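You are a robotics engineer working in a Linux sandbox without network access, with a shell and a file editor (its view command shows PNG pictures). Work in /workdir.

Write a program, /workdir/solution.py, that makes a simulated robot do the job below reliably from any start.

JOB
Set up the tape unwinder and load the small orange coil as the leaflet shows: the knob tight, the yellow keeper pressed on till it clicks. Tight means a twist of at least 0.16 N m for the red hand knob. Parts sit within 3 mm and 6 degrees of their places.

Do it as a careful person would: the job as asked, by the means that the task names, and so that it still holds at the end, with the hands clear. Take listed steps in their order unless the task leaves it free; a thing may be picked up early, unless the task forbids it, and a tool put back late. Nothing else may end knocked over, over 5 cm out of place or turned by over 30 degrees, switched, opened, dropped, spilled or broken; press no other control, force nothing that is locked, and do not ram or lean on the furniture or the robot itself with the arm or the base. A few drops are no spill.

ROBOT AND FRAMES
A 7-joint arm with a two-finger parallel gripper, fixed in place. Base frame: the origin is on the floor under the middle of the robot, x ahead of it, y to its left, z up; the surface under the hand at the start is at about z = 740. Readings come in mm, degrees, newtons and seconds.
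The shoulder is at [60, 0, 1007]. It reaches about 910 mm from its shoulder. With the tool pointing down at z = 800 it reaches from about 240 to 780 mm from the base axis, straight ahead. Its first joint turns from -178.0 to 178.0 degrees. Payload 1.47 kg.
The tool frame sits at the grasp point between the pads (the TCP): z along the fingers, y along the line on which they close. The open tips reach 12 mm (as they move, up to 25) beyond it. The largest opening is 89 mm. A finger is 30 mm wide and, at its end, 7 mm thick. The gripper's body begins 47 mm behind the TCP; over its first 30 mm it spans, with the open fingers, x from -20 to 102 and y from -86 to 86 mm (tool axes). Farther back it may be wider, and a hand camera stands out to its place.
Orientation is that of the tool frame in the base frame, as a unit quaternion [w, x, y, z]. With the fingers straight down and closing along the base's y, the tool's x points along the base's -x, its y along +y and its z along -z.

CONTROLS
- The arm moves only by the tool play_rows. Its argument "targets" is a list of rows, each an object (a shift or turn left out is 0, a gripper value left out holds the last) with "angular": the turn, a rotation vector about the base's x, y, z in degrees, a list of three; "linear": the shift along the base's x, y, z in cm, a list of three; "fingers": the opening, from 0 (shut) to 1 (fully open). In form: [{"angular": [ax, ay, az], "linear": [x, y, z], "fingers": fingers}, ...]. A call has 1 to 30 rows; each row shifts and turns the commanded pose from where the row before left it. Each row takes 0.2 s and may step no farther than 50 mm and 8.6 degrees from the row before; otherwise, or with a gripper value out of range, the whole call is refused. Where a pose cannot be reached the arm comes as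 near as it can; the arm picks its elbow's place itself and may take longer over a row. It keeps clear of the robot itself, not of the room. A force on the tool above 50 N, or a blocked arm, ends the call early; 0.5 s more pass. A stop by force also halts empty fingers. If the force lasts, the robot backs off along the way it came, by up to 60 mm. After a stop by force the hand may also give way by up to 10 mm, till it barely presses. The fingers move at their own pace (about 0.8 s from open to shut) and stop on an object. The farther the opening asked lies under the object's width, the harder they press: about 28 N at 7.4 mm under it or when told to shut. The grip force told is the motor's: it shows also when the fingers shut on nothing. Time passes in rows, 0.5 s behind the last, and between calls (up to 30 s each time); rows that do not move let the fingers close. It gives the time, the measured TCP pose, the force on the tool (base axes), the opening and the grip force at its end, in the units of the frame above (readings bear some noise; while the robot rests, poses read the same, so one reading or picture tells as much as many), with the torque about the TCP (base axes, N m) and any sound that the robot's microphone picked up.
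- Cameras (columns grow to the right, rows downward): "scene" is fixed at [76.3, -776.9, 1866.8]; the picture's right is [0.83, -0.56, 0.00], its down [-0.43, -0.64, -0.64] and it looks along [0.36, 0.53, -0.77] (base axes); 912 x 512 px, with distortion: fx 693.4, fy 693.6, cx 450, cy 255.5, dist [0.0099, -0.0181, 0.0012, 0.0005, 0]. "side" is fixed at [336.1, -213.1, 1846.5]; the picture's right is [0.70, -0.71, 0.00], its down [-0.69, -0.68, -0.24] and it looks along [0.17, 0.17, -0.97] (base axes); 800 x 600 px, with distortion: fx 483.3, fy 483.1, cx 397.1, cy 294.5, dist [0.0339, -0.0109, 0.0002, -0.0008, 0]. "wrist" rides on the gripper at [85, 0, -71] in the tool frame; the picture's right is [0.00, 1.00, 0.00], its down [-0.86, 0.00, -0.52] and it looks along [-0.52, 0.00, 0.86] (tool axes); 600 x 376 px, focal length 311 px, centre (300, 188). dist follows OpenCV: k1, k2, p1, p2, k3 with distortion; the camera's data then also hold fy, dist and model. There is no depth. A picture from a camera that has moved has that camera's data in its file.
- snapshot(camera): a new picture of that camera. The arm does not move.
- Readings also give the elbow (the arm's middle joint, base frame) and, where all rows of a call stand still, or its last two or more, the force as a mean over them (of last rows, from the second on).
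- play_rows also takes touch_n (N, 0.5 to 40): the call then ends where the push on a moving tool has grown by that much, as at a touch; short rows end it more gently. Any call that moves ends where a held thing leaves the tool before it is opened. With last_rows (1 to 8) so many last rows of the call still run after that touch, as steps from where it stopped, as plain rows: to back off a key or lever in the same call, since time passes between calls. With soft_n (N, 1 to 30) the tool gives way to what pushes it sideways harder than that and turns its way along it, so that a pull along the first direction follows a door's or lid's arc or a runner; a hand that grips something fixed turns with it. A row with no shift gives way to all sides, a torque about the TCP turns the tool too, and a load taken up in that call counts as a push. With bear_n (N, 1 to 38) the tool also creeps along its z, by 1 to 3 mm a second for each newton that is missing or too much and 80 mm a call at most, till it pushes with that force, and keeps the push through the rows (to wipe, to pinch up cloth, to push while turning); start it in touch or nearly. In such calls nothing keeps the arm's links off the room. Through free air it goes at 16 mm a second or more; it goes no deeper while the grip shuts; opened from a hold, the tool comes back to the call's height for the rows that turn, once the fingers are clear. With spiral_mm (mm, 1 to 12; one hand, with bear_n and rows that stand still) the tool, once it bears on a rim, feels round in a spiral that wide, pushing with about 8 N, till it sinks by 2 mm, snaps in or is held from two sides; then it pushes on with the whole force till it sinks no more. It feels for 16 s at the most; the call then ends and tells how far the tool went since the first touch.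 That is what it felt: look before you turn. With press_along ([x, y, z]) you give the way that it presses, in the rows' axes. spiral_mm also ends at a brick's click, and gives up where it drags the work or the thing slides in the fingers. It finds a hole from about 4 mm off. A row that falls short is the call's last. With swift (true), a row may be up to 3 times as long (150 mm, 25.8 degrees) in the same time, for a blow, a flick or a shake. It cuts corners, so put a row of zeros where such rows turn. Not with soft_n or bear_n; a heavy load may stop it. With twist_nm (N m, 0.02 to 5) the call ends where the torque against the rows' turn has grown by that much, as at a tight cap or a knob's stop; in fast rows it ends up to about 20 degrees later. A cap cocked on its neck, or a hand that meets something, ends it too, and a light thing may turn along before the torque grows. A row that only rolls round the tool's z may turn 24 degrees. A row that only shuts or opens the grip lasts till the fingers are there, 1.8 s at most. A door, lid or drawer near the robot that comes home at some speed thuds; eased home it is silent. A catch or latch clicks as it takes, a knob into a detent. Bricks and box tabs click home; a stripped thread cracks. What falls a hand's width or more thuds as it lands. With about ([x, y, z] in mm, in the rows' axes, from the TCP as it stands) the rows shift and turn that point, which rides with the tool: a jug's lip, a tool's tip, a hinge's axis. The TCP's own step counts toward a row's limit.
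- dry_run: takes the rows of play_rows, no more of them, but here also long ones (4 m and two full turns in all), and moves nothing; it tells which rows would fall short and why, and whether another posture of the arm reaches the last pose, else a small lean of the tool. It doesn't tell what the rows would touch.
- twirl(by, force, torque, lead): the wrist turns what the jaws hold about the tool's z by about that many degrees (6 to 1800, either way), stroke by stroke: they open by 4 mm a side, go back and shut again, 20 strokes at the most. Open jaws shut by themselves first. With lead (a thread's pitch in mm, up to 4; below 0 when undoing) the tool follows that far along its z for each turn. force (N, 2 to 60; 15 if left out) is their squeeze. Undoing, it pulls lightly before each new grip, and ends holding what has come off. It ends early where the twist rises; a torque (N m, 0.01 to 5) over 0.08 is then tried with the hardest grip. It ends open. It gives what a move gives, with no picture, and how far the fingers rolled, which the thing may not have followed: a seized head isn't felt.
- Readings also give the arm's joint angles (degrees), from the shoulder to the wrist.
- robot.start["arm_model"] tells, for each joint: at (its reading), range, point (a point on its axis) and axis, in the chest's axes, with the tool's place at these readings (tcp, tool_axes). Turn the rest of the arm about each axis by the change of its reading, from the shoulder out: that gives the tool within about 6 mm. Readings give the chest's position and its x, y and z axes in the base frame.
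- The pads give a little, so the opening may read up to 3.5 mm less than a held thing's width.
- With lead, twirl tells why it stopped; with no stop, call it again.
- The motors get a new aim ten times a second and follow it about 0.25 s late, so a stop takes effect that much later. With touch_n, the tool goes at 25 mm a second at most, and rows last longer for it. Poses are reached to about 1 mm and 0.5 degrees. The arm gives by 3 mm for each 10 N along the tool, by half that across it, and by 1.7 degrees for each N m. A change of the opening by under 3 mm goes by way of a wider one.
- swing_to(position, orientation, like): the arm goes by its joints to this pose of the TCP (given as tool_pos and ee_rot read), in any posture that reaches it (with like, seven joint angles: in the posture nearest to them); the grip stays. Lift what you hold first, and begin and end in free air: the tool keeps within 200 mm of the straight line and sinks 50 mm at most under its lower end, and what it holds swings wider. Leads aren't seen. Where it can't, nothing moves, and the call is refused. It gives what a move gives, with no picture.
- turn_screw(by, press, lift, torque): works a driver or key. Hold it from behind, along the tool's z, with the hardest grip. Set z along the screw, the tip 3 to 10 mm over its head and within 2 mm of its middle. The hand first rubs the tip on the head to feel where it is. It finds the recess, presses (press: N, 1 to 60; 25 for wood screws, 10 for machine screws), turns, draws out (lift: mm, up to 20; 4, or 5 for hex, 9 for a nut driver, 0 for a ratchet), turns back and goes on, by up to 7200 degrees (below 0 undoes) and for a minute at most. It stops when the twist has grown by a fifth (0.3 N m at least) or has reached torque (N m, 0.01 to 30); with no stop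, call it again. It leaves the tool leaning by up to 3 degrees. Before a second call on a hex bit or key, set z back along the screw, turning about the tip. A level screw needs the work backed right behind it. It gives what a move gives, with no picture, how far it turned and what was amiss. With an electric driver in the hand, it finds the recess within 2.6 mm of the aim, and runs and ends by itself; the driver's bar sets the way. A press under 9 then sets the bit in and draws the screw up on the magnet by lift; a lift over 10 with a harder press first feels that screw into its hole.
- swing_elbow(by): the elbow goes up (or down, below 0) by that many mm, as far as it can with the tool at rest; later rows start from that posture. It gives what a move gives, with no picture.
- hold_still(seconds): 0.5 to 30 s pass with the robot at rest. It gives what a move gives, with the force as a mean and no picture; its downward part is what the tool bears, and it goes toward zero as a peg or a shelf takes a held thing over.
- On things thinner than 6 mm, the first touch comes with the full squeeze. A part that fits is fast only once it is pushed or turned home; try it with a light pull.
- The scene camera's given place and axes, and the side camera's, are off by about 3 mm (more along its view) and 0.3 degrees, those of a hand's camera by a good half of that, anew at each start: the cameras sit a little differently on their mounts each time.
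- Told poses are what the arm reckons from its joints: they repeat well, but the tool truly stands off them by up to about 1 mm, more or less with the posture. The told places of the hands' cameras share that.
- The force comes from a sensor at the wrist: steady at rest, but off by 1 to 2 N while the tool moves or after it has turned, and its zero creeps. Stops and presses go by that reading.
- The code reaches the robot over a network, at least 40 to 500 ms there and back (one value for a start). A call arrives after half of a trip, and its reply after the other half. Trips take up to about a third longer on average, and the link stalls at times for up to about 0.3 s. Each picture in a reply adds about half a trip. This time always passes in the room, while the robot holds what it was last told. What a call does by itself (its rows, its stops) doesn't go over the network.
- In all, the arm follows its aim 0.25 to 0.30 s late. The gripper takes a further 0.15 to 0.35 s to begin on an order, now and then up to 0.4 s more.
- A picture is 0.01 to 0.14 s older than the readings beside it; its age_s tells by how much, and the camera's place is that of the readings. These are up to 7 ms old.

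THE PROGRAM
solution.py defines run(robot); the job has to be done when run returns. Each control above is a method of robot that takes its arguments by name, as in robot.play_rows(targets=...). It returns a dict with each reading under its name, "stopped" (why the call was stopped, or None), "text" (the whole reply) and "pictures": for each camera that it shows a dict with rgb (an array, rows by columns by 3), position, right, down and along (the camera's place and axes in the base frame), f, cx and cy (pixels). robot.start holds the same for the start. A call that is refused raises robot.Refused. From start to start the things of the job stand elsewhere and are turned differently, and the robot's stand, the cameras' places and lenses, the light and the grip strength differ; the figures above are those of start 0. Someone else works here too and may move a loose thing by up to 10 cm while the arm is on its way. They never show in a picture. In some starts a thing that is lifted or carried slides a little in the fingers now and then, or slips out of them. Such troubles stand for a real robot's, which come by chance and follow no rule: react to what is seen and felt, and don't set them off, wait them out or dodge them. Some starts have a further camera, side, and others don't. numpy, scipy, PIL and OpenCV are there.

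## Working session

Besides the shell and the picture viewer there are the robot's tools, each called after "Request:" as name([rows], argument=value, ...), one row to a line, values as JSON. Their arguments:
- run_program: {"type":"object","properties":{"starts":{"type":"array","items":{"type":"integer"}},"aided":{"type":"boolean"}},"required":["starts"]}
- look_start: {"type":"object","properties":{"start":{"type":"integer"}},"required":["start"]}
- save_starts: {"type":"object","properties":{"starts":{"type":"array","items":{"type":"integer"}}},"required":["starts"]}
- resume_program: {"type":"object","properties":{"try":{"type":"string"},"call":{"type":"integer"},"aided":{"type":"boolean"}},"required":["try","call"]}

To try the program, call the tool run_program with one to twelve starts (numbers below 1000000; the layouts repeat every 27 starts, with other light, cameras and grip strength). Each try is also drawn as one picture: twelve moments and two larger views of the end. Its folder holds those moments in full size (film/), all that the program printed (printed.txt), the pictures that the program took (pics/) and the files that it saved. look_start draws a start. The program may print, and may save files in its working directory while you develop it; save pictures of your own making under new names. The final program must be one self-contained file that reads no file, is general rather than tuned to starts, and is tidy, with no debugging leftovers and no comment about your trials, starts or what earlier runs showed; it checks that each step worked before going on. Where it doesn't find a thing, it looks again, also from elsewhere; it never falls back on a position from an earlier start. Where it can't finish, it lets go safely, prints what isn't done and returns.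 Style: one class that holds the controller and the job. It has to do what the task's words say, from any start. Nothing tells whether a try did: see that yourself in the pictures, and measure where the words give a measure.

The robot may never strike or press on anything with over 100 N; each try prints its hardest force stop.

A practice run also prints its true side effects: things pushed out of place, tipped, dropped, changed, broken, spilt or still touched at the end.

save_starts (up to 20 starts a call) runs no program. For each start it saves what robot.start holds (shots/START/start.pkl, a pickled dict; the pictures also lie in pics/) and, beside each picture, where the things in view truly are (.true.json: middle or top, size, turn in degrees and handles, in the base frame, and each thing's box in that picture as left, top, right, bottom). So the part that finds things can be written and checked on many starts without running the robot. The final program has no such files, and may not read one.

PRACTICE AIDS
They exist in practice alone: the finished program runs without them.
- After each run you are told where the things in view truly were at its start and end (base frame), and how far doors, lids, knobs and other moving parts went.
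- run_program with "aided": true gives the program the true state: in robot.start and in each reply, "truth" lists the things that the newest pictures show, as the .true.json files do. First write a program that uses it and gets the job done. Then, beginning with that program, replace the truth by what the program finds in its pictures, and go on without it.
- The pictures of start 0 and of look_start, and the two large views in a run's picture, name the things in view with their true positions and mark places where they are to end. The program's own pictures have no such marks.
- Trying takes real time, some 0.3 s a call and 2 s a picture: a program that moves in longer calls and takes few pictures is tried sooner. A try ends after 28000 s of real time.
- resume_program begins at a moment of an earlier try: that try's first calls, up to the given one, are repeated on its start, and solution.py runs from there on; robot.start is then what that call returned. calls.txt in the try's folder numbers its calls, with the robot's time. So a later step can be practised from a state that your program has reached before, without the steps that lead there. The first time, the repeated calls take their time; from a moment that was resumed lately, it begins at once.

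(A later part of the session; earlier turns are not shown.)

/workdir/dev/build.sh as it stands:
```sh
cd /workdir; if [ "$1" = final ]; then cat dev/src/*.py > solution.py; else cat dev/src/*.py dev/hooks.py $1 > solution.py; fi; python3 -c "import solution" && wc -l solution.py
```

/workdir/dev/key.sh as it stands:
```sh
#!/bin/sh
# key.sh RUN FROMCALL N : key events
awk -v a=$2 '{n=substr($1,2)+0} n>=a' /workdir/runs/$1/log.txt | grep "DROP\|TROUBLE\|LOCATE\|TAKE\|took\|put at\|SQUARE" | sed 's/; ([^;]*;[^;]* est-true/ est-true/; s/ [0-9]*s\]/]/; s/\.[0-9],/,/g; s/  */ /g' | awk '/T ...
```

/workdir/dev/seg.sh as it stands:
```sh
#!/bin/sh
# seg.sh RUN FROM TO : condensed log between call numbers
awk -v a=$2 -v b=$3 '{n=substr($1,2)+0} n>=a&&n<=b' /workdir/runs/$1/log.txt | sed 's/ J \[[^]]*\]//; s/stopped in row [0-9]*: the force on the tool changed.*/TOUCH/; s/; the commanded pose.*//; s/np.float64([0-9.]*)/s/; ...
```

Request:
run_program(starts=[109,68,69,70,71], aided=true)

```text
start 109: the program ran to its end; ended at 994 s after 466 calls; force stops 0; side effects: none; picture: runs/028_start109/film.png
truly, at the start (base frame, mm): thrust bearing middle [703.0, -112.0, 748.0], turned -9.0 degrees; coil plate middle [635.0, 277.0, 758.0], turned 8.0 degrees; centring pin middle [646.0, -456.0, 757.0], turned -151.0 degrees; centring pin middle [326.0, -382.0, 757.0], turned -86.0 degrees; centring pin middle [471.0, -208.0, 757.0], turned 34.0 degrees; small orange tape coil middle [700.0, -270.0, 751.0], turned 169.0 degrees; three-armed coil retainer middle [511.0, 537.0, 749.0], turned -124.0 degrees; white guide roller middle [353.0, -118.0, 755.0], turned -56.0 degrees; white guide roller middle [453.0, -151.0, 755.0], turned -165.0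 degrees; red hand knob middle [379.0, -6.0, 749.0], turned -106.0 degrees; yellow roller keeper middle [765.0, -74.0, 747.0], turned 160.0 degrees
truly, at the end (base frame, mm): thrust bearing middle [560.0, 40.0, 760.0], turned 8.0 degrees; coil plate middle [560.0, 40.0, 786.0], turned 29.0 degrees; centring pin middle [537.0, 81.0, 785.0], turned -73.0 degrees; centring pin middle [607.0, 39.0, 785.0], turned 25.0 degrees; centring pin middle [536.0, 0.0, 785.0], turned 122.0 degrees; small orange tape coil middle [560.0, 40.0, 787.0], turned -92.0 degrees; three-armed coil retainer middle [552.0, 25.0, 813.0], turned 151.0 degrees; white guide roller middle [573.0, -110.0, 787.0], turned -37.0 degrees; white guide roller middle [547.0, -110.0, 787.0], turned -166.0 degrees; red hand knob middle [560.0, 40.0, 832.0], turned -82.0 degrees; yellow roller keeper middle [560.0, -110.0, 810.0], turned 90.0 degrees; leaflet middle [923.0, 1.0, 873.0], turned -90.0 degrees
The job is done.
clock 993.5 pictures 100

start 68: the program ran to its end; ended at 2446 s after 1041 calls; force stops 0; side effects: none; picture: runs/028_start68/film.png
truly, at the start (base frame, mm): thrust bearing middle [692.0, -70.0, 748.0], turned -33.0 degrees; coil plate middle [493.0, 219.0, 758.0], turned -83.0 degrees; centring pin middle [445.0, -566.0, 757.0], turned 98.0 degrees; centring pin middle [456.0, -444.0, 757.0], turned -80.0 degrees; centring pin middle [449.0, -137.0, 757.0], turned -3.0 degrees; small orange tape coil middle [749.0, -487.0, 751.0], turned -80.0 degrees; three-armed coil retainer middle [819.0, 338.0, 749.0], turned 106.0 degrees; white guide roller middle [511.0, -523.0, 755.0], turned -98.0 degrees; white guide roller middle [744.0, -222.0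, 755.0], turned 67.0 degrees; red hand knob middle [470.0, 58.0, 749.0], turned -53.0 degrees; yellow roller keeper middle [677.0, -162.0, 747.0], turned 135.0 degrees
truly, at the end (base frame, mm): thrust bearing middle [560.0, -60.0, 760.0], turned -38.0 degrees; coil plate middle [560.0, -60.0, 786.0], turned -97.0 degrees; centring pin middle [575.0, -139.0, 759.0], turned 45.0 degrees; centring pin middle [531.0, -98.0, 785.0], turned 58.0 degrees; centring pin middle [606.0, -66.0, 785.0], turned -10.0 degrees; small orange tape coil middle [749.0, -487.0, 751.0], turned -80.0 degrees; three-armed coil retainer middle [819.0, 338.0, 749.0], turned 106.0 degrees; white guide roller middle [511.0, -523.0, 755.0], turned -98.0 degrees; white guide roller middle [744.0, -222.0, 755.0], turned 67.0 degrees; red hand knob middle [467.0, 50.0, 749.0], turned -53.0 degrees; yellow roller keeper middle [677.0, -162.0, 747.0], turned 135.0 degrees; leaflet middle [910.0, -39.0, 873.0], turned -87.0 degrees
Not done: find the pin again, place the pin, line up the plate, place the coil, line up the coil, place the retainer, line up the retainer, place the knob, tighten the knob, place the roller, place the roller, place the keeper.
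clock 2445.8 pictures 276

start 69: the program ran to its end; ended at 993 s after 505 calls; force stops 0; side effects: none; picture: runs/028_start69/film.png
truly, at the start (base frame, mm): thrust bearing middle [322.0, -259.0, 748.0], turned 59.0 degrees; coil plate middle [607.0, 54.0, 758.0], turned -92.0 degrees; centring pin middle [704.0, -184.0, 757.0], turned -134.0 degrees; centring pin middle [435.0, -178.0, 757.0], turned 135.0 degrees; centring pin middle [716.0, -277.0, 757.0], turned 134.0 degrees; small orange tape coil middle [687.0, -543.0, 751.0], turned 73.0 degrees; three-armed coil retainer middle [670.0, 274.0, 749.0], turned -105.0 degrees; white guide roller middle [715.0, -386.0, 755.0], turned 30.0 degrees; white guide roller middle [479.0, -230.0, 755.0], turned -168.0 degrees; red hand knob middle [353.0, -133.0, 749.0], turned 0.0 degrees; yellow roller keeper middle [432.0, -316.0, 747.0], turned 116.0 degrees
truly, at the end (base frame, mm): thrust bearing middle [560.0, -160.0, 760.0], turned 93.0 degrees; coil plate middle [560.0, -160.0, 786.0], turned -92.0 degrees; centring pin middle [606.0, -162.0, 785.0], turned -138.0 degrees; centring pin middle [538.0, -118.0, 785.0], turned 119.0 degrees; centring pin middle [536.0, -200.0, 785.0], turned 176.0 degrees; small orange tape coil middle [561.0, -159.0, 787.0], turned 165.0 degrees; three-armed coil retainer middle [577.0, -160.0, 813.0], turned -92.0 degrees; white guide roller middle [547.0, -310.0, 787.0], turned 61.0 degrees; white guide roller middle [573.0, -310.0, 787.0], turned 60.0 degrees; red hand knob middle [560.0, -160.0, 832.0], turned 39.0 degrees; yellow roller keeper middle [560.0, -310.0, 810.0], turned 90.0 degrees; leaflet middle [902.0, -79.0,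 873.0], turned -89.0 degrees
The job is done.
clock 992.7 pictures 104

start 70: the program ran to its end; ended at 1354 s after 742 calls; force stops 0; side effects: none; picture: runs/028_start70/film.png
truly, at the start (base frame, mm): thrust bearing middle [678.0, -326.0, 748.0], turned -84.0 degrees; coil plate middle [664.0, 23.0, 758.0], turned -18.0 degrees; centring pin middle [356.0, -292.0, 757.0], turned -31.0 degrees; centring pin middle [645.0, -296.0, 747.0], turned 92.0 degrees; centring pin middle [600.0, -375.0, 747.0], turned -1.0 degrees; small orange tape coil middle [719.0, -544.0, 751.0], turned 116.0 degrees; three-armed coil retainer middle [801.0, 275.0, 749.0], turned 40.0 degrees; white guide roller middle [468.0, -391.0, 755.0], turned 132.0 degrees; white guide roller middle [709.0, -187.0, 755.0], turned 96.0 degrees; red hand knob middle [719.0, -265.0, 749.0], turned 6.0 degrees; yellow roller keeper middle [353.0, -151.0, 747.0], turned -39.0 degrees
truly, at the end (base frame, mm): thrust bearing middle [560.0, -159.0, 760.0], turned -67.0 degrees; coil plate middle [560.0, -160.0, 786.0], turned -90.0 degrees; centring pin middle [606.0, -159.0, 785.0], turned -3.0 degrees; centring pin middle [536.0, -201.0, 785.0], turned 102.0 degrees; centring pin middle [535.0, -119.0, 785.0], turned -78.0 degrees; small orange tape coil middle [560.0, -160.0, 787.0], turned 81.0 degrees; three-armed coil retainer middle [551.0, -146.0, 813.0], turned 31.0 degrees; white guide roller middle [468.0, -391.0, 755.0], turned 132.0 degrees; white guide roller middle [709.0, -187.0, 755.0], turned 96.0 degrees; red hand knob middle [450.0, 65.0, 758.0], turned 91.0 degrees; yellow roller keeper middle [353.0, -151.0, 747.0], turned -39.0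 degrees
Not done: find the knob again, place the knob, tighten the knob, place the roller, place the roller, place the keeper.
clock 1354.5 pictures 169

start 71: the program ran to its end; ended at 1170 s after 587 calls; force stops 0; side effects: none; picture: runs/028_start71/film.png
truly, at the start (base frame, mm): thrust bearing middle [746.0, -190.0, 748.0], turned 99.0 degrees; coil plate middle [517.0, 306.0, 758.0], turned -122.0 degrees; centring pin middle [472.0, -65.0, 757.0], turned 130.0 degrees; centring pin middle [624.0, -167.0, 757.0], turned 55.0 degrees; centring pin middle [369.0, -352.0, 757.0], turned 178.0 degrees; small orange tape coil middle [724.0, -374.0, 751.0], turned 109.0 degrees; three-armed coil retainer middle [837.0, 328.0, 749.0], turned 8.0 degrees; white guide roller middle [685.0, -105.0, 755.0], turned 33.0 degrees; white guide roller middle [434.0, -382.0, 755.0], turned 8.0 degrees; red hand knob middle [435.0, 131.0, 749.0], turned 80.0 degrees; yellow roller keeper middle [536.0, -224.0, 747.0], turned 176.0 degrees
truly, at the end (base frame, mm): thrust bearing middle [560.0, 41.0, 760.0], turned 110.0 degrees; coil plate middle [560.0, 40.0, 786.0], turned 150.0 degrees; centring pin middle [536.0, 0.0, 785.0], turned 144.0 degrees; centring pin middle [536.0, 81.0, 785.0], turned 85.0 degrees; centring pin middle [607.0, 40.0, 785.0], turned -137.0 degrees; small orange tape coil middle [560.0, 40.0, 787.0], turned -91.0 degrees; three-armed coil retainer middle [551.0, 54.0, 813.0], turned 30.0 degrees; white guide roller middle [572.0, -110.0, 787.0], turned -97.0 degrees; white guide roller middle [548.0, -110.0, 787.0], turned 53.0 degrees; red hand knob middle [560.0, 40.0, 832.0], turned 100.0 degrees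; yellow roller keeper middle [560.0, -110.0, 810.0], turned -90.0 degrees; leaflet middle [929.0, 0.0, 873.0], turned -90.0 degrees
The job is done.
clock 1170.3 pictures 128
```

```bash
cd /workdir; sh dev/build.sh final
```

```text
1581 solution.py
```

```bash
cd /workdir; sh dev/key.sh 028_start70 470 22; echo; sh dev/key.sh 028_start69 0 80 | grep -i "coil" | head -14; echo; sh dev/key.sh 028_start68 100 24
```

```text
[474] DROP knob after 134
[476] TROUBLE the knob slipped out of the fingers
[487] LOCATE knob (642,-325,757.4) y89 t90.0 0.72 est-true [ 0.3 -0.4 -1.6] tilt 90
[496] LOCATE knob (642,-325,757.4) y125 t90.0 0.72 est-true [-0.2 0. -1.6] tilt 90
[496] TAKE knob (642,-325,757.4) y125 t90.0 aside
[509] put at (441,58,757.4) y8 t90.0 23
[519] TAKE knob (440,58,757.4) y-180 t90.0 aside
[529] TROUBLE the fingers did not get hold of the knob
[540] LOCATE knob (440,60,757.4) y-166 t90.0 0.74 est-true [-0.8 0.4 -0.6] tilt 90
[549] LOCATE knob (440,60,757.4) y-154 t90.0 0.70 est-true [-0.4 0.5 -0.6] tilt 90
[549] TAKE knob (440,60,757.4) y-154 t90.0 aside
[559] TROUBLE the fingers did not get hold of the knob
[570] LOCATE knob (440,61,757.4) y-168 t90.0 0.72 est-true [-0.8 0.9 -0.6] tilt 90
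[579] LOCATE knob (440,61,757.4) y-145 t90.0 0.71 est-true [-0.5 1.1 -0.6] tilt 90
[579] TAKE knob (440,61,757.4) y-145 t90.0 aside
[589] TROUBLE the fingers did not get hold of the knob
[600] LOCATE knob (440,61,757.4) y-167 t90.0 0.72 est-true [-0.7 0.1 -0.6] tilt 90
[609] LOCATE knob (440,60,757.4) y-170 t90.0 0.72 est-true [-0.5 -0.1 -0.6] tilt 90
[609] TAKE knob (440,60,757.4) y-170 t90.0 aside
[619] TROUBLE the fingers did not get hold of the knob
[630] LOCATE knob (440,62,757.4) y-169 t90.0 0.72 est-true [-0.8 1. -0.6] tilt 90

[204] TAKE coil (687,-544,740.0) y114 t0.0 seat
[225] SQUARE coil (561,-160,776.0) y-155 t0.0


[106] TROUBLE the plate slipped out of the fingers
[117] LOCATE plate (554,48,755.5) y1 t9.1 0.98; (550,-66,768.0) y25 t0.0 0.23 est-true [-0.3 -0.2 0.2] tilt 9
[126] LOCATE plate (554,48,755.3) y1 t9.1 0.95 est-true [-0. -0.1 0.1] tilt 9
[126] TAKE plate (554,48,755.3) y1 t9.1 aside
[136] DROP plate after 81
[126] TAKE plate (554,48,755.3) y1 t9.1 aside
[138] TROUBLE the plate slipped out of the fingers
[151] LOCATE plate (557,75,750.5) y3 t6.3 1.00; (571,171,740.0) y106 t0.0 0.19 est-true [-0.2 0.6 0.4] tilt 6
[160] LOCATE plate (557,75,750.2) y3 t6.3 1.00 est-true [-0.3 0.4 0.1] tilt 6
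[160] TAKE plate (557,75,750.2) y3 t6.3 aside
[170] DROP plate after 85
[160] TAKE plate (557,75,750.2) y3 t6.3 aside
[172] TROUBLE the plate slipped out of the fingers
[184] LOCATE plate (555,77,750.1) y4 t6.3 0.99; (570,219,740.0) y35 t0.0 0.16 est-true [0.5 0.3 0. ] tilt 6
[193] LOCATE plate (555,78,750.3) y4 t6.2 1.00 est-true [0.4 0.4 0.2] tilt 6
[193] TAKE plate (555,78,750.3) y4 t6.2 aside
[204] put at (570,240,740.0) y23 t0.0 10
[217] TAKE plate (570,240,740.0) y23 t0.0 seat
[228] put at (560,-59,768.0) y0 t0.0 1
[239] TAKE pin (444,-566,740.0) y-0 t0.0 seat
[249] DROP pin after 41
[239] TAKE pin (444,-566,740.0) y-0 t0.0 seat
[251] TROUBLE the pin slipped out of the fingers
```

```bash
cd /workdir && ls dev | head -80 && wc -l solution.py dev/src/* && sh dev/seg.sh 028_start70 519 529
```

```text
_all.py
brief.sh
build.sh
colstat.py
g.py
hooks.py
key.sh
leaf.png
leaf9.png
lib0.py
lib1.py
p1.py
p2.py
p3.py
p4.py
p5.py
p6.py
p7.py
seg.sh
sheet.py
sheet_scene_0.png
sheet_scene_18.png
sheet_scene_9.png
sheet_side_0.png
sheet_side_18.png
sheet_side_9.png
show.sh
sol_015.py
sol_016.py
sol_024_final.py
sol_026.py
src
src_016
src_021
src_023
src_025
src_026
src_028
survey.py
t_19.py
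t_50.py
t_cal.py
t_cal2.py
t_det.py
t_dims.py
t_dims2.py
t_dims3.py
t_dims5.py
t_end.py
t_flip.py
t_hand.py
t_hue.py
t_ik.py
t_lay.py
t_leaf.py
t_lf.py
t_loc.py
t_match.py
t_p2.py
t_p3.py
t_pics.py
t_plan.py
t_plate.py
t_rest.py
t_show.py
t_slips.py
t_sur.py
t_tab.py
t_track.py
t_x.py
t_y.py
v.py
x_drop.py
x_slip.py
x_slip2.py
x_slip3.py
z.png
z1.png
  1581 solution.py
   171 dev/src/a_head.py
   130 dev/src/a_tail.py
   221 dev/src/b_see.py
   217 dev/src/c_find.py
   145 dev/src/d_move.py
   146 dev/src/e_plan.py
   273 dev/src/f_handle.py
   278 dev/src/g_job.py
  3162 total
[519 871s] look 110 (430.9,57.6,847.2) y7 t30.4
[519 871s] fit knob (8, 8, 0, 0, 0, 20) (440.8,58.2,757.4) y-180 t90.0 d [-0. -1. 0.] score 0.54 shown 1.00 est-true [-0.3 -0.6 -0.6] tilt 90 
[519 871s] fit knob (8, 8, 0, 0, 0, 20) (464.0,61.3,757.4) y178 t90.0 d [ 5.3 -0.4 -0. ] score 0.42 shown 1.00 est-true [ 5.1 0.1 -0.6] tilt 90 
[519 871s] TAKE knob (440.8,58.2,757.4) y-180 t90.0 seat
[519 871s] took False
[519 871s] TAKE knob (440.8,58.2,757.4) y-180 t90.0 aside
[520 877s] 18 (463.6,60.9,846.3) y8 t20.2 w 51.3 F [ 0. -0.1 -0.3] 
[522 878s] look 111 (463.5,60.9,846.2) y8 t20.2
[522 878s] fit knob (8, 8, 0, 0, 0, 20) (440.3,60.1,757.4) y-172 t90.0 d [-0.5 1.9 -0. ] score 0.42 shown 1.00 est-true [-0.7 0.8 -0.6] tilt 90 
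[522 878s] fit knob (8, 8, 0, 0, 0, 20) (463.0,62.5,757.4) y-155 t90.0 d [ 4.4 1.8 -0. ] score 0.27 shown 1.00 est-true [ 4.1 1.5 -0.6] tilt 90 
[523 880s] 2 (462.9,61.9,812.7) y4 t20.1 w 51.3 F [-0.3 -0.4 -0.2] 
[524 882s] 1 {'touch_n': 5} (463.0,61.9,776.7) y4 t19.8 w 51.3 F [0.1 0. 0.2] 
[525 882s] 1 {'touch_n': 5} (463.4,61.8,771.1) y4 t19.8 w 51.3 F [ 0. 0.1 -0.1] 
[526 884s] 1 (463.5,61.8,771.0) y4 t19.7 w 36.5 F [-0.2 0. 0. ] 
[528 885s] look 112 (463.5,61.8,771.0) y4 t19.7
[528 885s] fit knob (4, 4, 0, 0, 0, s) (439.9,62.2,757.4) y-170 t90.0 d [-0.4 2.1 -0. ] score 0.34 shown 0.85 est-true [-1.1 0.8 -0.6] tilt 90 
[528 885s] fit knob (4, 4, 0, 0, 0, s) (458.4,61.9,757.4) y-179 t90.0 d [ 0.1 0.4 -0. ] score 0.25 shown 0.89 est-true [-0.6 0.7 -0.6] tilt 90 
[529 886s] 1 (463.5,61.8,771.0) y4 t19.7 w 51.3 F [ 0. -0.2 -0.1] 
[529 886s] TROUBLE the fingers did not get hold of the knob
```

```bash
cd /workdir && cat dev/src/a_head* dev/src/a_tail*
```

```text
"""Sets up the tape unwinder and loads the coil, in the order of the leaflet.

Every thing is a small 3D model. Fitted to the edges in the hand camera's pictures, the models
tell where the parts lie, how they sit in the fingers and whether they are seated; the same
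models give the relief that grips and paths are planned over. Units are mm, degrees and newtons.
"""
import contextlib
import itertools
import re
from collections import Counter
from functools import partial
from types import SimpleNamespace as Record

import cv2
import numpy as np
from scipy import ndimage
from scipy.spatial import ConvexHull
from scipy.spatial.transform import Rotation

TABLE = 740.0
X, Y, Z = np.eye(3)


def turn(axis, degrees):
    """The pose that turns about an axis through the origin."""
    pose = np.eye(4)
    pose[:3, :3] = cv2.Rodrigues(np.radians(degrees) * np.asarray(axis, float))[0]
    return pose


def shift(x=0.0, y=0.0, z=0.0):
    """The pose that only shifts."""
    pose = np.eye(4)
    pose[:3, 3] = x, y, z
    return pose


def twist(step):
    """The pose of a small step: three shifts, then a rotation vector in degrees."""
    return shift(*step[:3]) @ turn(step[3:], 1.0)


def carry(pose, points):
    """Points taken along by a pose."""
    return np.asarray(points, float) @ pose[:3, :3].T + pose[:3, 3]


def about(frame, step):
    """A step that is given in a frame of its own, as seen from the base."""
    return frame @ step @ np.linalg.inv(frame)


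def heading(vector):
    """The direction of a vector as seen from above."""
    return float(np.degrees(np.arctan2(vector[1], vector[0])))


def apart(one, other):
    """How far two poses lie apart as seen from above."""
    return float(np.linalg.norm((one - other)[:2, 3]))


def best_of(fits):
    """The fit with the highest score."""
    return max(fits, key=lambda fit: fit.score)


def ring_of(radius, z, count, x=0.0, y=0.0):
    """Evenly spaced points on a level circle."""
    angle = np.arange(count) * 2 * np.pi / count
    return np.c_[x + radius * np.cos(angle), y + radius * np.sin(angle), np.full(count, z)]


def line(start, end):
    """A straight edge, as samples of place and direction."""
    start, end = np.array(start, float), np.array(end, float)
    length = np.linalg.norm(end - start)
    count = int(np.clip(length / 2.5, 2, 24))
    points = start + np.outer((np.arange(count) + 0.5) / count, end - start)
    return Record(edges=[np.c_[points, np.tile((end - start) / length, (count, 1))]])


def hoop(radius, z, x=0.0, y=0.0):
    """A round edge, such as the rim of a hole."""
    count = int(np.clip(radius * 2.5, 14, 72))
    ahead = np.cross(Z, ring_of(1.0, 0.0, count))
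    return Record(edges=[np.c_[ring_of(radius, z, count, x, y), ahead]])


def barrel(radius, low, high, x=0.0, y=0.0, top=None, rims=(0, 1)):
    """An upright cylinder, or a cone up to the radius top; rims tells which ends show an edge."""
    top = top or radius
    return Record(edges=[hoop((radius, top)[i], (low, high)[i], x, y).edges[0] for i in rims],
                  solids=[np.r_[ring_of(radius, low, 20, x, y), ring_of(top, high, 20, x, y)]],
                  barrels=[(x, y, low, high, radius, top)])


def winding(inner, outer, height):
    """A wound ring. Its two radii are tables by the angle, since both ends of the tape make a step."""
    circle, edges = ring_of(1.0, 0.0, 72), []
    for table, z in itertools.product((inner, outer), (0, height)):
        radii = np.interp(np.arange(72) * 5, list(table), list(table.values()), period=360)
        edges.append(np.c_[circle * radii[:, None] + z * Z, np.cross(Z, circle)])
    bounds = max(inner.values()), min(outer.values())
    corners = np.stack([ring_of(r, z, 24) for r in bounds for z in (0, height)], 1)
    return Record(edges=edges, solids=[np.r_[corners[i - 1], corners[i]] for i in range(24)])


def prism(outline, low, high, pose=np.eye(4)):
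    """A convex outline raised from one height to another."""
    foot, top = (carry(pose, [(x, y, z) for x, y in outline]) for z in (low, high))
    ends = [(rim[i - 1], rim[i]) for rim in (foot, top) for i in range(len(outline))]
    return Record(edges=[line(a, b).edges[0] for a, b in ends + list(zip(foot, top))],
                  solids=[np.r_[foot, top]])


def box(xs, ys, zs, pose=np.eye(4)):
    """A block between the given bounds."""
    return prism([(xs[0], ys[0]), (xs[1], ys[0]), (xs[1], ys[1]), (xs[0], ys[1])], *zs, pose)


def shape(*pieces):
    """Joins pieces into a model: edge samples, convex solids and their bounding planes."""
    edges, solids, barrels = ([item for piece in pieces for item in getattr(piece, name, [])]
                              for name in ("edges", "solids", "barrels"))
    corners = np.vstack(solids or edges)[:, :3]
    middle = (corners.min(0) + corners.max(0)) / 2
    return Record(edges=np.vstack(edges), solids=solids, barrels=barrels, corners=corners,
                  planes=[np.unique(ConvexHull(s).equations.round(5), axis=0) for s in solids],
                  middle=middle, radius=np.linalg.norm(corners - middle, axis=1).max())


def cloud(model, spacing):
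    """Points all over a model's surface, for testing what it would touch."""
    low, high = model.corners.min(0), model.corners.max(0)
    ticks = [np.linspace(a, b, int((b - a) / spacing) + 2) for a, b in zip(low, high)]
    grid = np.stack(np.meshgrid(*ticks, indexing="ij"), -1)
    inside = np.any([(grid @ p[:, :3].T + p[:, 3]).max(-1) < 0.01 for p in model.planes], axis=0)
    return np.r_[grid[inside & ~ndimage.binary_erosion(inside)], model.edges[:, :3], model.corners]


HOLES = ring_of(47.0, 8.0, 3)
POSTS = np.array([(12.5, -150.0, 32.0), (-12.5, -150.0, 32.0)])
LOBES = [carry(turn(Z, 60 * i + side), 19 * X)[:2] for i in range(6) for side in (24, 36)]
LABEL = [(-50, -143, 12), (-36, -143, 12), (-36, -107, 12), (-50, -107, 12)]

# Each model stands on z = 0; the base has its origin under the spindle.
SHAPES = {
    "base": shape(box((-54, 54), (-183.7, 58.7), (0, 12)), box((-29, 29), (-166, -134), (12, 32)),
                  barrel(6, 12, 81.5), barrel(4, 81.5, 97.5),
                  *(barrel(3, 32, 71.5, x, y) for x, y, _ in POSTS),
                  *(line(LABEL[i - 1], LABEL[i]) for i in range(4)),
                  *(hoop(6.7, 13, x, y) for x in (-42.5, 42.5) for y in (-172, 47))),
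    "leaflet": shape(box((0, 300), (-210, 210), (-3, 0), turn(Y, -61))),
    "strip": shape(box((-66, 66), (-16, 16), (0, 14)), *(hoop(4.4, 14, x) for x in (-45, 0, 45))),
    "bearing": shape(barrel(21, 0, 16), hoop(21, 11), hoop(21, 5.3), hoop(6.2, 16)),
    "plate": shape(barrel(100, 0, 8), barrel(16, 8, 36), hoop(6.2, 36),
                   *(hoop(4, z, x, y) for x, y, z in HOLES)),
    "hole": shape(hoop(4, 7.5)),
    "pin": shape(barrel(3.2, 0, 7, rims=[0]), barrel(7, 7, 27, rims=[0]),
                 barrel(7, 27, 33.5, top=3.9, rims=[1])),
    "coil": shape(winding({15: 55.5, 100: 53.7, 142: 53.7, 148: 55.8, 290: 55.8},
                          {137: 85.9, 143: 85.1, 285: 85.3, 310: 85.9}, 22)),
    "retainer": shape(barrel(15, 0, 18), hoop(6.2, 18),
                      *(box((10, 82), (-8, 8), (0, 4), turn(Z, a)) for a in (0, 120, 240))),
    "knob": shape(barrel(8, 0, 5.3), prism(LOBES, 5.3, 18), hoop(4, 18), hoop(4, 0)),
    "roller": shape(barrel(12, 0, 30), hoop(3.2, 30), hoop(3.2, 0)),
    "keeper": shape(box((-10.9, 10.9), (-25.9, 25.9), (0, 13.7)),
                    *(hoop(3.2, z, 0, y) for y in (-12.5, 12.5) for z in (0, 13.7))),
}

# The ways in which a thing can rest, as turns of its model.
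UPRIGHT, LYING, UPTURNED = np.eye(4), turn(Y, 90), turn(Y, 180)

# How many there are, their colour, the height at which it shows from above, the turn after which
# the model repeats (0: round) and the ways in which it may land. Big things come first.
KINDS = {
    "base": Record(count=1, colour="blue", level=12, period=360, rests=[UPRIGHT]),
    "plate": Record(count=1, colour="blue", level=8, period=120, rests=[UPRIGHT]),
    "coil": Record(count=1, colour="orange", level=22, period=0, rests=[UPRIGHT]),
    "retainer": Record(count=1, colour="black", level=4, period=120, rests=[UPRIGHT]),
    "strip": Record(count=1, colour="wood", level=14, period=180, rests=[UPRIGHT]),
    "keeper": Record(count=1, colour="yellow", level=14, period=180, rests=[UPRIGHT, LYING]),
    "knob": Record(count=1, colour="red", level=18, period=60, rests=[UPRIGHT, LYING, UPTURNED]),
    "bearing": Record(count=1, colour="steel", level=16, period=0, rests=[UPRIGHT]),
    "roller": Record(count=2, colour="white", level=27, period=0, rests=[UPRIGHT, LYING]),
    "pin": Record(count=3, colour="yellow", level=14, period=0, rests=[UPRIGHT, LYING]),
}

# Heights over the table at which a fallen part is looked for, and the slopes it is tried at.
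FLOORS = (0, 13, 24, 37, 52, 68, 86)
SLOPES = [np.eye(4)] + [turn(axis, 15) for axis in ring_of(1.0, 0.0, 6)]

# Colours against the table's: hue and its tolerance, least and greatest strength.
HUES = {"red": (0, 18, 0.35, 9), "orange": (33, 16, 0.3, 9), "wood": (42, 28, 0.09, 0.42),
        "yellow": (77, 20, 0.4, 9), "blue": (-105, 40, 0.09, 0.6)}

# The map of the table: cell size, the corner with the least x and y, and the cells along each.
CELL, MAP_CORNER, MAP_SIZE = 2.0, np.array([100.0, -900.0]), (550, 900)

# A finger, from its side view: y is the distance from the pad and z that beyond the tip.
FINGER = shape(*(prism(outline, -15.3, 15.3, np.eye(4)[[2, 0, 1, 3]]) for outline in (
    [(0, 0), (7, 0), (7, -17), (0, -17)], [(0, -17), (12.5, -17), (13, -38), (0, -38)],
    [(0, -38), (15, -38), (34, -59), (38, -85), (0, -59)])))
FINGER_POINTS = cloud(FINGER, 4.5)

# The rest of the hand in the tool frame: palm, body, wrist, and the camera with its bracket.
HAND_POINTS = np.vstack([cloud(shape(piece), spacing) for piece, spacing in (
    (box((-20, 20), (-45, 45), (-80, -45)), 6), (barrel(40, -150, -77), 14),
    (barrel(46, -290, -150), 18), (box((20, 104), (-24, 24), (-110, -45)), 8))])


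def grip(width, floor, low, high, x=0.0, angles=range(0, 180, 15), cost=0.0):
    """Ways to pinch an upright part: the pads, width apart, meet it at x between two heights.

    The fingertips stay floor above the part's foot. Angles give the line of closing.
    """
    return [Record(width=width, floor=floor, ends=np.array([(x, 0, low), (x, 0, high)]),
                   across=turn(Z, angle)[:3, 0], cost=cost) for angle in angles]


def endwise(length, floor, radius):
    """The way to pinch a lying part by its two ends."""
    ends = np.array([(0, -radius, length / 2), (0, radius, length / 2)])
    return [Record(width=length, floor=floor, ends=ends, across=Z, cost=60)]


def around(grips, angles):
    """The same ways to pinch, repeated around a part's axis."""
    return [Record(**{**vars(g), "ends": carry(turn(Z, a), g.ends),
                      "across": carry(turn(Z, a), g.across)}) for g in grips for a in angles]


GRIPS = {
    "bearing": grip(42, 7, 0, 16),
    "plate": grip(32, 14, 8, 36),
    "pin": grip(14, 12.5, 7, 27) + grip(14, 4, 7, 27, cost=60)
           + around(grip(14, 12.5, 7, 27, x=10, angles=[90], cost=90), range(0, 360, 20)),
    "coil": around(grip(32.5, 3, 0, 22, x=70.2, angles=[0]), range(0, 360, 15)),
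    "retainer": grip(30, 6, 4, 18) + around(grip(16, 0.8, 0, 4, 60, [90], 80), (0, 120, 240)),
    "knob": grip(37, 5, 5, 18, angles=range(0, 180, 30))
            + around(grip(37, 1.2, 5, 18, x=4, angles=[90], cost=60), range(0, 360, 60)),
    "roller": grip(24, 10, 0, 30)
              + around(grip(24, 10, 0, 30, x=8, angles=[90], cost=90), range(0, 360, 20)),
    "keeper": grip(22, 3, 0, 14, angles=[0]) + grip(52, 3, 0, 14, angles=[90], cost=25)
              + grip(54, 3, 0, 14, angles=[76, 104], cost=70)
              + around(grip(52, 2, 0, 14, x=10, angles=[90], cost=90), (0, 180)),
}
LYING_GRIPS = {
    "pin": grip(14, 1.2, 7, 27, angles=[90]) + endwise(33.5, 1.2, 3),
    "knob": grip(37, 3, 5, 18, angles=[90]),
    "roller": grip(24, 3, 0, 30, angles=[90]) + endwise(30, 3, 12),
    "keeper": grip(52, 3, 0, 14, angles=[90]) + endwise(14, 3, 12),
}
TILTS = (0, 10, -10, 20, -20, 30, -30, 38, 45, 51, 56)

# Room around the hand, and what it costs to make do with less than that.
MARGINS = ((7.0, 15), (4.0, 40), (2.2, 80), (1.0, np.inf))

# The steps of the leaflet: what each part goes on and where, how far above its seat it starts to
# enter, how far short of it the part is let go, how far off it may be seen and count as there, and
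# which part keeps it in place in the end.
STEPS = {
    "bearing": Record(on="base", places=[(0, 0, 12)], entry=86, short=16, play=3, under="plate"),
    "plate": Record(on="base", places=[(0, 0, 28)], entry=70, short=0, play=3, under="coil"),
    "pin": Record(on="plate", places=HOLES - 7.5 * Z, entry=8, short=0, play=3, under="retainer"),
    "coil": Record(on="base", places=[(0, 0, 36)], entry=27, short=0, play=7, under="knob"),
    "retainer": Record(on="plate", places=[(0, 0, 36)], entry=34, short=0, play=3, under="knob"),
    "knob": Record(on="base", places=[(0, 0, 88)], entry=10, short=2, play=6, under="knob"),
    "roller": Record(on="base", places=POSTS, entry=40, short=0, play=3, under="keeper"),
    "keeper": Record(on="base", places=[(0, -150, 63)], entry=9, short=0, play=3, under="keeper"),
}

# Which part is lined up or tightened after a step, and how the leaflet shows two models turned.
FINISH = {"pin": "plate", "coil": "coil", "retainer": "retainer", "knob": "knob"}
YAWS = {"coil": -50.0, "keeper": 90.0}

TIGHT = 0.24  # the twist that the knob is given, in N m
HOVER = 75.0  # how far over a grip the hand stops to look
RELEASE = 8.0  # how much the fingers open to let go
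TRIES = 8  # how often the same trouble may come before the job is given up
MOVES = 90  # how many moves the whole job may take
SURE = 0.35  # the least score of a fit that is believed

# The points on the table from which the camera sees all of it.
SURVEY = [carry(turn(Z, bearing), (radius, 0, TABLE)) for radius, bearing in (
    (450, 0), (450, 45), (740, 50), (740, 17), (740, -17), (740, -50), (450, -45))]

# The joint angles that plans keep within, those of the folded arm, and the tool pointing down.
JOINT_LIMITS = np.array([(-170, -110, -170, 33, -110, -75, -140),
                         (170, 110, 170, 170, 110, 150, 140)])
FOLDED = np.array([0, -5, 0, 105, 0, 75, 0])
DOWN = turn(X, 180)

# Ways across the table, the best first: their height and how far the arm folds up between the ends.
ROUTES = sorted(itertools.product(range(70, 330, 25), (0, 0.25, 0.5, 1)),
                key=lambda route: route[0] + 240 * route[1])

# How far the hand camera may sit off its told place: three shifts and three turns.
MOUNT_SPREAD = np.array([2.0, 2.0, 3.0, 0.3, 0.3, 0.3])
```

```bash
cd /workdir && cat dev/src/f_handle.py
```

```text
    # ---------------------------------------------------------------- keeping track of things

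    def overlook(self, points, distance=450, tilt=31):
        """Takes pictures from above some points."""
        views = []
        for point in points:
            self.travel(self.viewpoint(point, distance, tilt), 89)
            views.append(self.look())
        return views

    def surround(self, point, distance):
        """Takes three pictures of a place, side by side."""
        radius = np.linalg.norm(point[:2])
        point = point * np.r_[[np.clip(radius, 380, 860) / radius] * 2, 1]
        side = 0.4 * distance * np.cross(Z, point) / np.linalg.norm(point[:2])
        tilt = np.clip(20 + 0.13 * (radius - 620), 20, 52)
        return self.overlook([point - side, point, point + side], distance, tilt)

    def recognise(self, views, kinds=KINDS):
        """Finds in some views the things whose place is not known."""
        for kind in kinds:
            missing = [t for t in self.things if t.kind == kind and t.state == "lost"]
            for thing, fit in zip(missing, self.detect(kind, views, self.others()) if missing else []):
                thing.pose, thing.state = fit.pose, "loose"
                self.read_bands(thing, views)

    def read_bands(self, thing, views):
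        """Turns the coil's model so that its x axis runs through the two pale bands."""
        if thing.kind != "coil":
            return
        angles = np.arange(90) * np.pi / 45
        points, wave = carry(thing.pose, ring_of(71, 22, 90)), 0j
        for view in views:
            seen = self.in_sight(view, points, [])
            if seen.sum() > 45:
                column, row = np.rint(self.project(view, points[seen])[0]).astype(int).T
                red = view.colour[row, column, 0]
                wave += (np.maximum(np.median(red) - red - 0.05, 0) * np.exp(2j * angles[seen])).sum()
        pose = thing.pose @ turn(Z, np.degrees(np.angle(wave)) / 2)
        thing.pose = self.settle("coil", pose, views, 2, self.others(thing), spin=True).pose

    def find_unwinder(self):
        """Looks over the whole table for the unwinder's base, the table's edges and the leaflet."""
        first = self.viewpoint(SURVEY[0], 450, 31)
        quaternion = np.roll(Rotation.from_matrix(first[:3, :3]).as_quat(), 1)
        with contextlib.suppress(RuntimeError):
            self.command("swing_to", position=first[:3, 3].tolist(), orientation=quaternion.tolist(),
                         like=self.posture(first).joints.tolist())
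        self.views = self.overlook(SURVEY)
        self.learn_table(self.views)
        self.recognise(self.views, ["base"])
        if self.base.state == "lost":
            self.views += self.overlook(SURVEY[::-1], 400, 20)
            self.recognise(self.views, ["base"])
        if self.base.state == "lost":
            raise RuntimeError("its base is not to be seen")
        self.find_table()
        self.find_leaflet()

    def survey(self):
        """Measures the unwinder from close by, sets the camera right on it, and finds the parts."""
        if not self.table.any():
            self.find_unwinder()
        middle, close = carry(self.base.pose, (0, -65, 25)), []
        for roll, tilt, distance in ((-100, 0, 290), (0, 31, 250), (0, 0, 250), (100, 0, 290)):
            self.travel(self.viewpoint(middle, distance, tilt, roll), 89)
            close.append(self.look())
        self.calibrate(close)
        self.base.state = "fixed"
        self.recognise(self.views)

    def find_table(self):
        """Maps the table's top: the outline of the bare patches around the unwinder."""
        bare = (self.from_above(self.views, "table", 0) > 0.5).astype(np.uint8)
        labels, _ = ndimage.label(cv2.morphologyEx(bare, cv2.MORPH_OPEN, np.ones((9, 9))))
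        column, row = self.cells(carry(self.base.pose, ring_of(220, 0, 60, y=-60))).T
        around = labels[row.clip(0, MAP_SIZE[1] - 1), column.clip(0, MAP_SIZE[0] - 1)]
        cells = np.argwhere(np.isin(labels, around) & (labels > 0))[:, ::-1]
        if not len(cells):
            raise RuntimeError("the table is not to be seen")
        cv2.fillConvexPoly(self.table, cv2.convexHull(cells.astype(np.int32)), 1)

    def find_leaflet(self):
        """Finds the leaflet's board by the edge on which it stands, so that the hand keeps off it."""
        printed = self.from_above(self.views, "print", 0)
        offsets, matches = CELL * np.dstack(np.mgrid[-130:131, -130:131][::-1]), []
        for yaw in range(-30, 31, 3):
            ahead, along = np.moveaxis(offsets @ turn(Z, yaw)[:2, :2], 2, 0)
            inside = (np.abs(ahead - 17) < 35) & (np.abs(along) < 215)
            around = (np.abs(ahead + 10) < 32) & (np.abs(along) < 240) & ~inside
            match = cv2.filter2D(printed, -1, inside / inside.sum() - 0.5 * around / around.sum())
            matches.append((*cv2.minMaxLoc(match)[1::2], yaw))
        _, cell, yaw = max(matches)
        pose = shift(*MAP_CORNER + CELL * np.array(cell), TABLE + 1.5) @ turn(Z, yaw)
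        for spread in ((12, 35, 0, 0, 0, 3), (5, 12, 0, 0, 0, 1)):
            pose = self.fit("leaflet", pose, self.views, spread).pose
        self.things.append(Record(kind="leaflet", state="fixed", pose=pose, seat=None))

    def sightings(self, thing):
        """Yields close measurements of what may be a lost thing: near its last place, then anywhere."""
        model, rounds = SHAPES[thing.kind], [(self.overlook, SURVEY), (self.overlook, SURVEY, 400, 18)]
        hints = []
        if thing.pose is not None:
            rounds.insert(0, (self.surround, np.r_[thing.pose[:2, 3], TABLE], 350))
            hints.append(Record(pose=thing.pose, match=0.3))
        for look_around, *where in rounds:
            for hint in self.locate(thing.kind, look_around(*where), self.others(), hints)[:3]:
                if hint.rank > 0.32:
                    views = self.surround(carry(hint.pose, model.middle), 210 + model.radius)
                    best = self.locate(thing.kind, views, self.others(), [hint])[0]
                    yield Record(pose=best.pose, rank=best.rank, views=views)

    def search(self, thing):
        """Finds a lost thing, however and on whatever it has come to rest."""
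        best = Record(pose=None, rank=0.5)
        for sighting in self.sightings(thing):
            best = max(best, sighting, key=lambda one: one.rank)
            if best.rank > 0.62:
                break
        if best.pose is None:
            raise RuntimeError(f"the {thing.kind} is not to be found")
        thing.pose, thing.state = best.pose, "loose"
        self.read_bands(thing, best.views)

    def spot(self, thing, view, slack=8):
        """Measures a resting thing closely; tells whether it is still there."""
        fit = self.settle(thing.kind, thing.pose, [view], slack, self.others(thing),
                          spin=self.lean(thing.pose) > 45)
        if fit.score < SURE:
            return False
        thing.pose = fit.pose
        return True

    # ---------------------------------------------------------------- taking and putting

    def grasp(self, thing, targets):
        """Grips a thing so that it can go to one of the targets; tells whether there is a way."""
        for _ in range(4):
            plan = self.choose(thing, targets)
            if plan is None:
                return False
            hover = shift(z=HOVER) @ thing.pose @ np.linalg.inv(plan.hold)
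            self.travel(hover, plan.opening)
            if thing.state == "loose" and not self.spot(thing, self.look()):
                thing.state = "lost"
                raise RuntimeError(f"the {thing.kind} is not where it was")
            goal = thing.pose @ np.linalg.inv(plan.hold)
            move, spin = self.difference(hover, shift(z=HOVER) @ goal)
            if np.linalg.norm(move) < 3 and np.linalg.norm(spin) < 8:
                break
        else:
            raise RuntimeError(f"the {thing.kind} does not keep its place")
        up = self.bed(thing.kind, thing.pose)[:3, 2]
        self.follow([shift(*42 * up) @ goal], pace=20)
        self.follow([shift(*6 * up) @ goal], touch_n=5)
        if self.tool[2, 3] < goal[2, 3] + 9:
            self.follow([goal], touch_n=5)
        down = self.tool[2, 3] < goal[2, 3] + 3.5
        if down:
            self.set_fingers(0)
        pinched = down and abs(self.reading["width"] - plan.width + 0.5) < 3.5
        if not (pinched and self.spot(thing, self.look(), 4)):
            self.misses.append(goal)
            thing.state = "lost"
            self.set_fingers(plan.opening)
            raise RuntimeError(f"the fingers did not get hold of the {thing.kind}")
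        self.held = Record(thing=thing, pose=np.linalg.inv(self.tool) @ thing.pose, width=plan.width,
                           planned=plan.placing, origin=Record(pose=thing.pose, entry=0))
        thing.state, self.clicked = "held", False
        return True

    def take(self, thing, targets):
        """Picks a thing up so that it can go to one of the targets; tells whether there is a way."""
        if not self.grasp(thing, targets):
            return False
        lift = 30 + STEPS[thing.kind].entry * (thing.seat is not None)
        thing.seat, thing.finished = None, False
        if self.on_unwinder(thing):
            self.distrust()
        self.follow([shift(z=lift) @ self.tool], pace=10)
        return True

    def check_hold(self, view):
        """Sees whether the held part has slid or tipped in the fingers, and allows for it."""
        kind, others = self.held.thing.kind, self.others()
        pose = view.tool @ self.held.pose
        pads = carry(view.tool, (0, 0, self.tip(self.held.width) - 8))
        pivot = shift(*pads) @ turn(Z, heading(view.tool[:3, 1]) - 90)
        sag = 5 if kind == "coil" else 0.5
        best = self.fit(kind, pose, [view], (0.1, 0.1, 0.1, 0, 0, 0), others, pivot)
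        for spread, doubt in (((0.7, 0.3, 9, sag, 10, 0.5), 0.08), ((3, 0.3, 5, sag, 5, 2), 0.12),
                              ((8, 0.5, 9, sag, 20, 4), 0.2)):
            fit = self.fit(kind, best.pose if doubt < 0.2 else pose, [view], spread, others, pivot)
            if fit.score > max(best.score + doubt, SURE):
                best = fit
        self.held.pose = np.linalg.inv(view.tool) @ best.pose

    def bring(self, targets, fallback):
        """Carries the held part over the best of some targets, or else a fallback; gives that one."""
        target = self.best_placing(self.held.pose, self.held.width, targets, self.others()) or fallback
        self.travel(shift(z=target.entry + 14) @ target.pose @ np.linalg.inv(self.held.pose))
        return target

    def put(self, target):
        """Lowers the held part onto its target and lets go of it."""
        thing = self.held.thing
        self.check_hold(self.look())
        goal = target.pose @ np.linalg.inv(self.held.pose)
        self.follow([shift(z=target.entry + 12) @ goal])
        self.follow([shift(z=target.entry + 4) @ goal], pace=5, touch_n=4)
        if target.entry:
            self.insert(goal, max(3.5, target.entry / 3))
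        else:
            self.follow([shift(z=-5) @ goal], touch_n=3)
        if thing.kind == "keeper" and target.entry:
            self.press_home()
        self.let_go()

    def insert(self, goal, near):
        """Lowers the held part till it is near its seat or on it, feeling its way past any rim."""
        def gap():
            return ((self.tool - goal) @ self.held.pose)[:3, 3]

        for radius in (3, 4, 5, 0):
            for push in (3, 6):
                self.follow([shift(z=-1.5) @ goal], touch_n=push)
                if gap()[2] < 3.5:
                    return
            if gap()[2] < near:
                return
            if not radius:
                break
            rim = gap()[2]
            self.bear_down(5, 3, spiral_mm=radius)
            if gap()[2] < 3.5:
                return
            if gap()[2] < rim - 2:
                goal = shift(*gap()[:2]) @ goal
                self.follow([shift(z=gap()[2] + 0.5) @ goal])
            else:
                self.follow([shift(z=4) @ self.tool, shift(z=rim + 4) @ goal])
        self.distrust()
        raise RuntimeError(f"the {self.held.thing.kind} does not go into its place")

    def let_go(self, opening=None):
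        """Opens the fingers, by a little unless told how far, and draws the hand straight up."""
        if self.held:
            opening = opening or self.held.width + RELEASE
            self.held.thing.pose, self.held.thing.state = self.tool @ self.held.pose, "loose"
            self.held = None
        self.set_fingers(opening)
        self.follow([shift(z=30) @ self.tool], pace=10)
        self.follow([shift(z=HOVER - 30) @ self.tool], pace=25)

    def move_aside(self, thing):
        """Moves a thing to free table, as upright as it can; tells whether there is a way to."""
        for rest in (UPRIGHT, LYING, UPTURNED):
            spots = self.free_spots(thing, rest)
            if rest[2, 2] > thing.pose[2, 2] - 0.5 and spots and self.take(thing, spots):
                self.set_down(spots, self.held.planned)
                return True
        return False

    def set_down(self, spots, fallback):
        """Puts the held thing down on one of some free spots, or else on a fallback."""
        thing = self.held.thing
        thing.seat = None
        target = self.bring(spots, fallback)
        self.put(target)
        thing.pose = shift(*(thing.pose - target.pose)[:2, 3]) @ target.pose
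        if not self.spot(thing, self.look()):
            thing.state = "lost"
```

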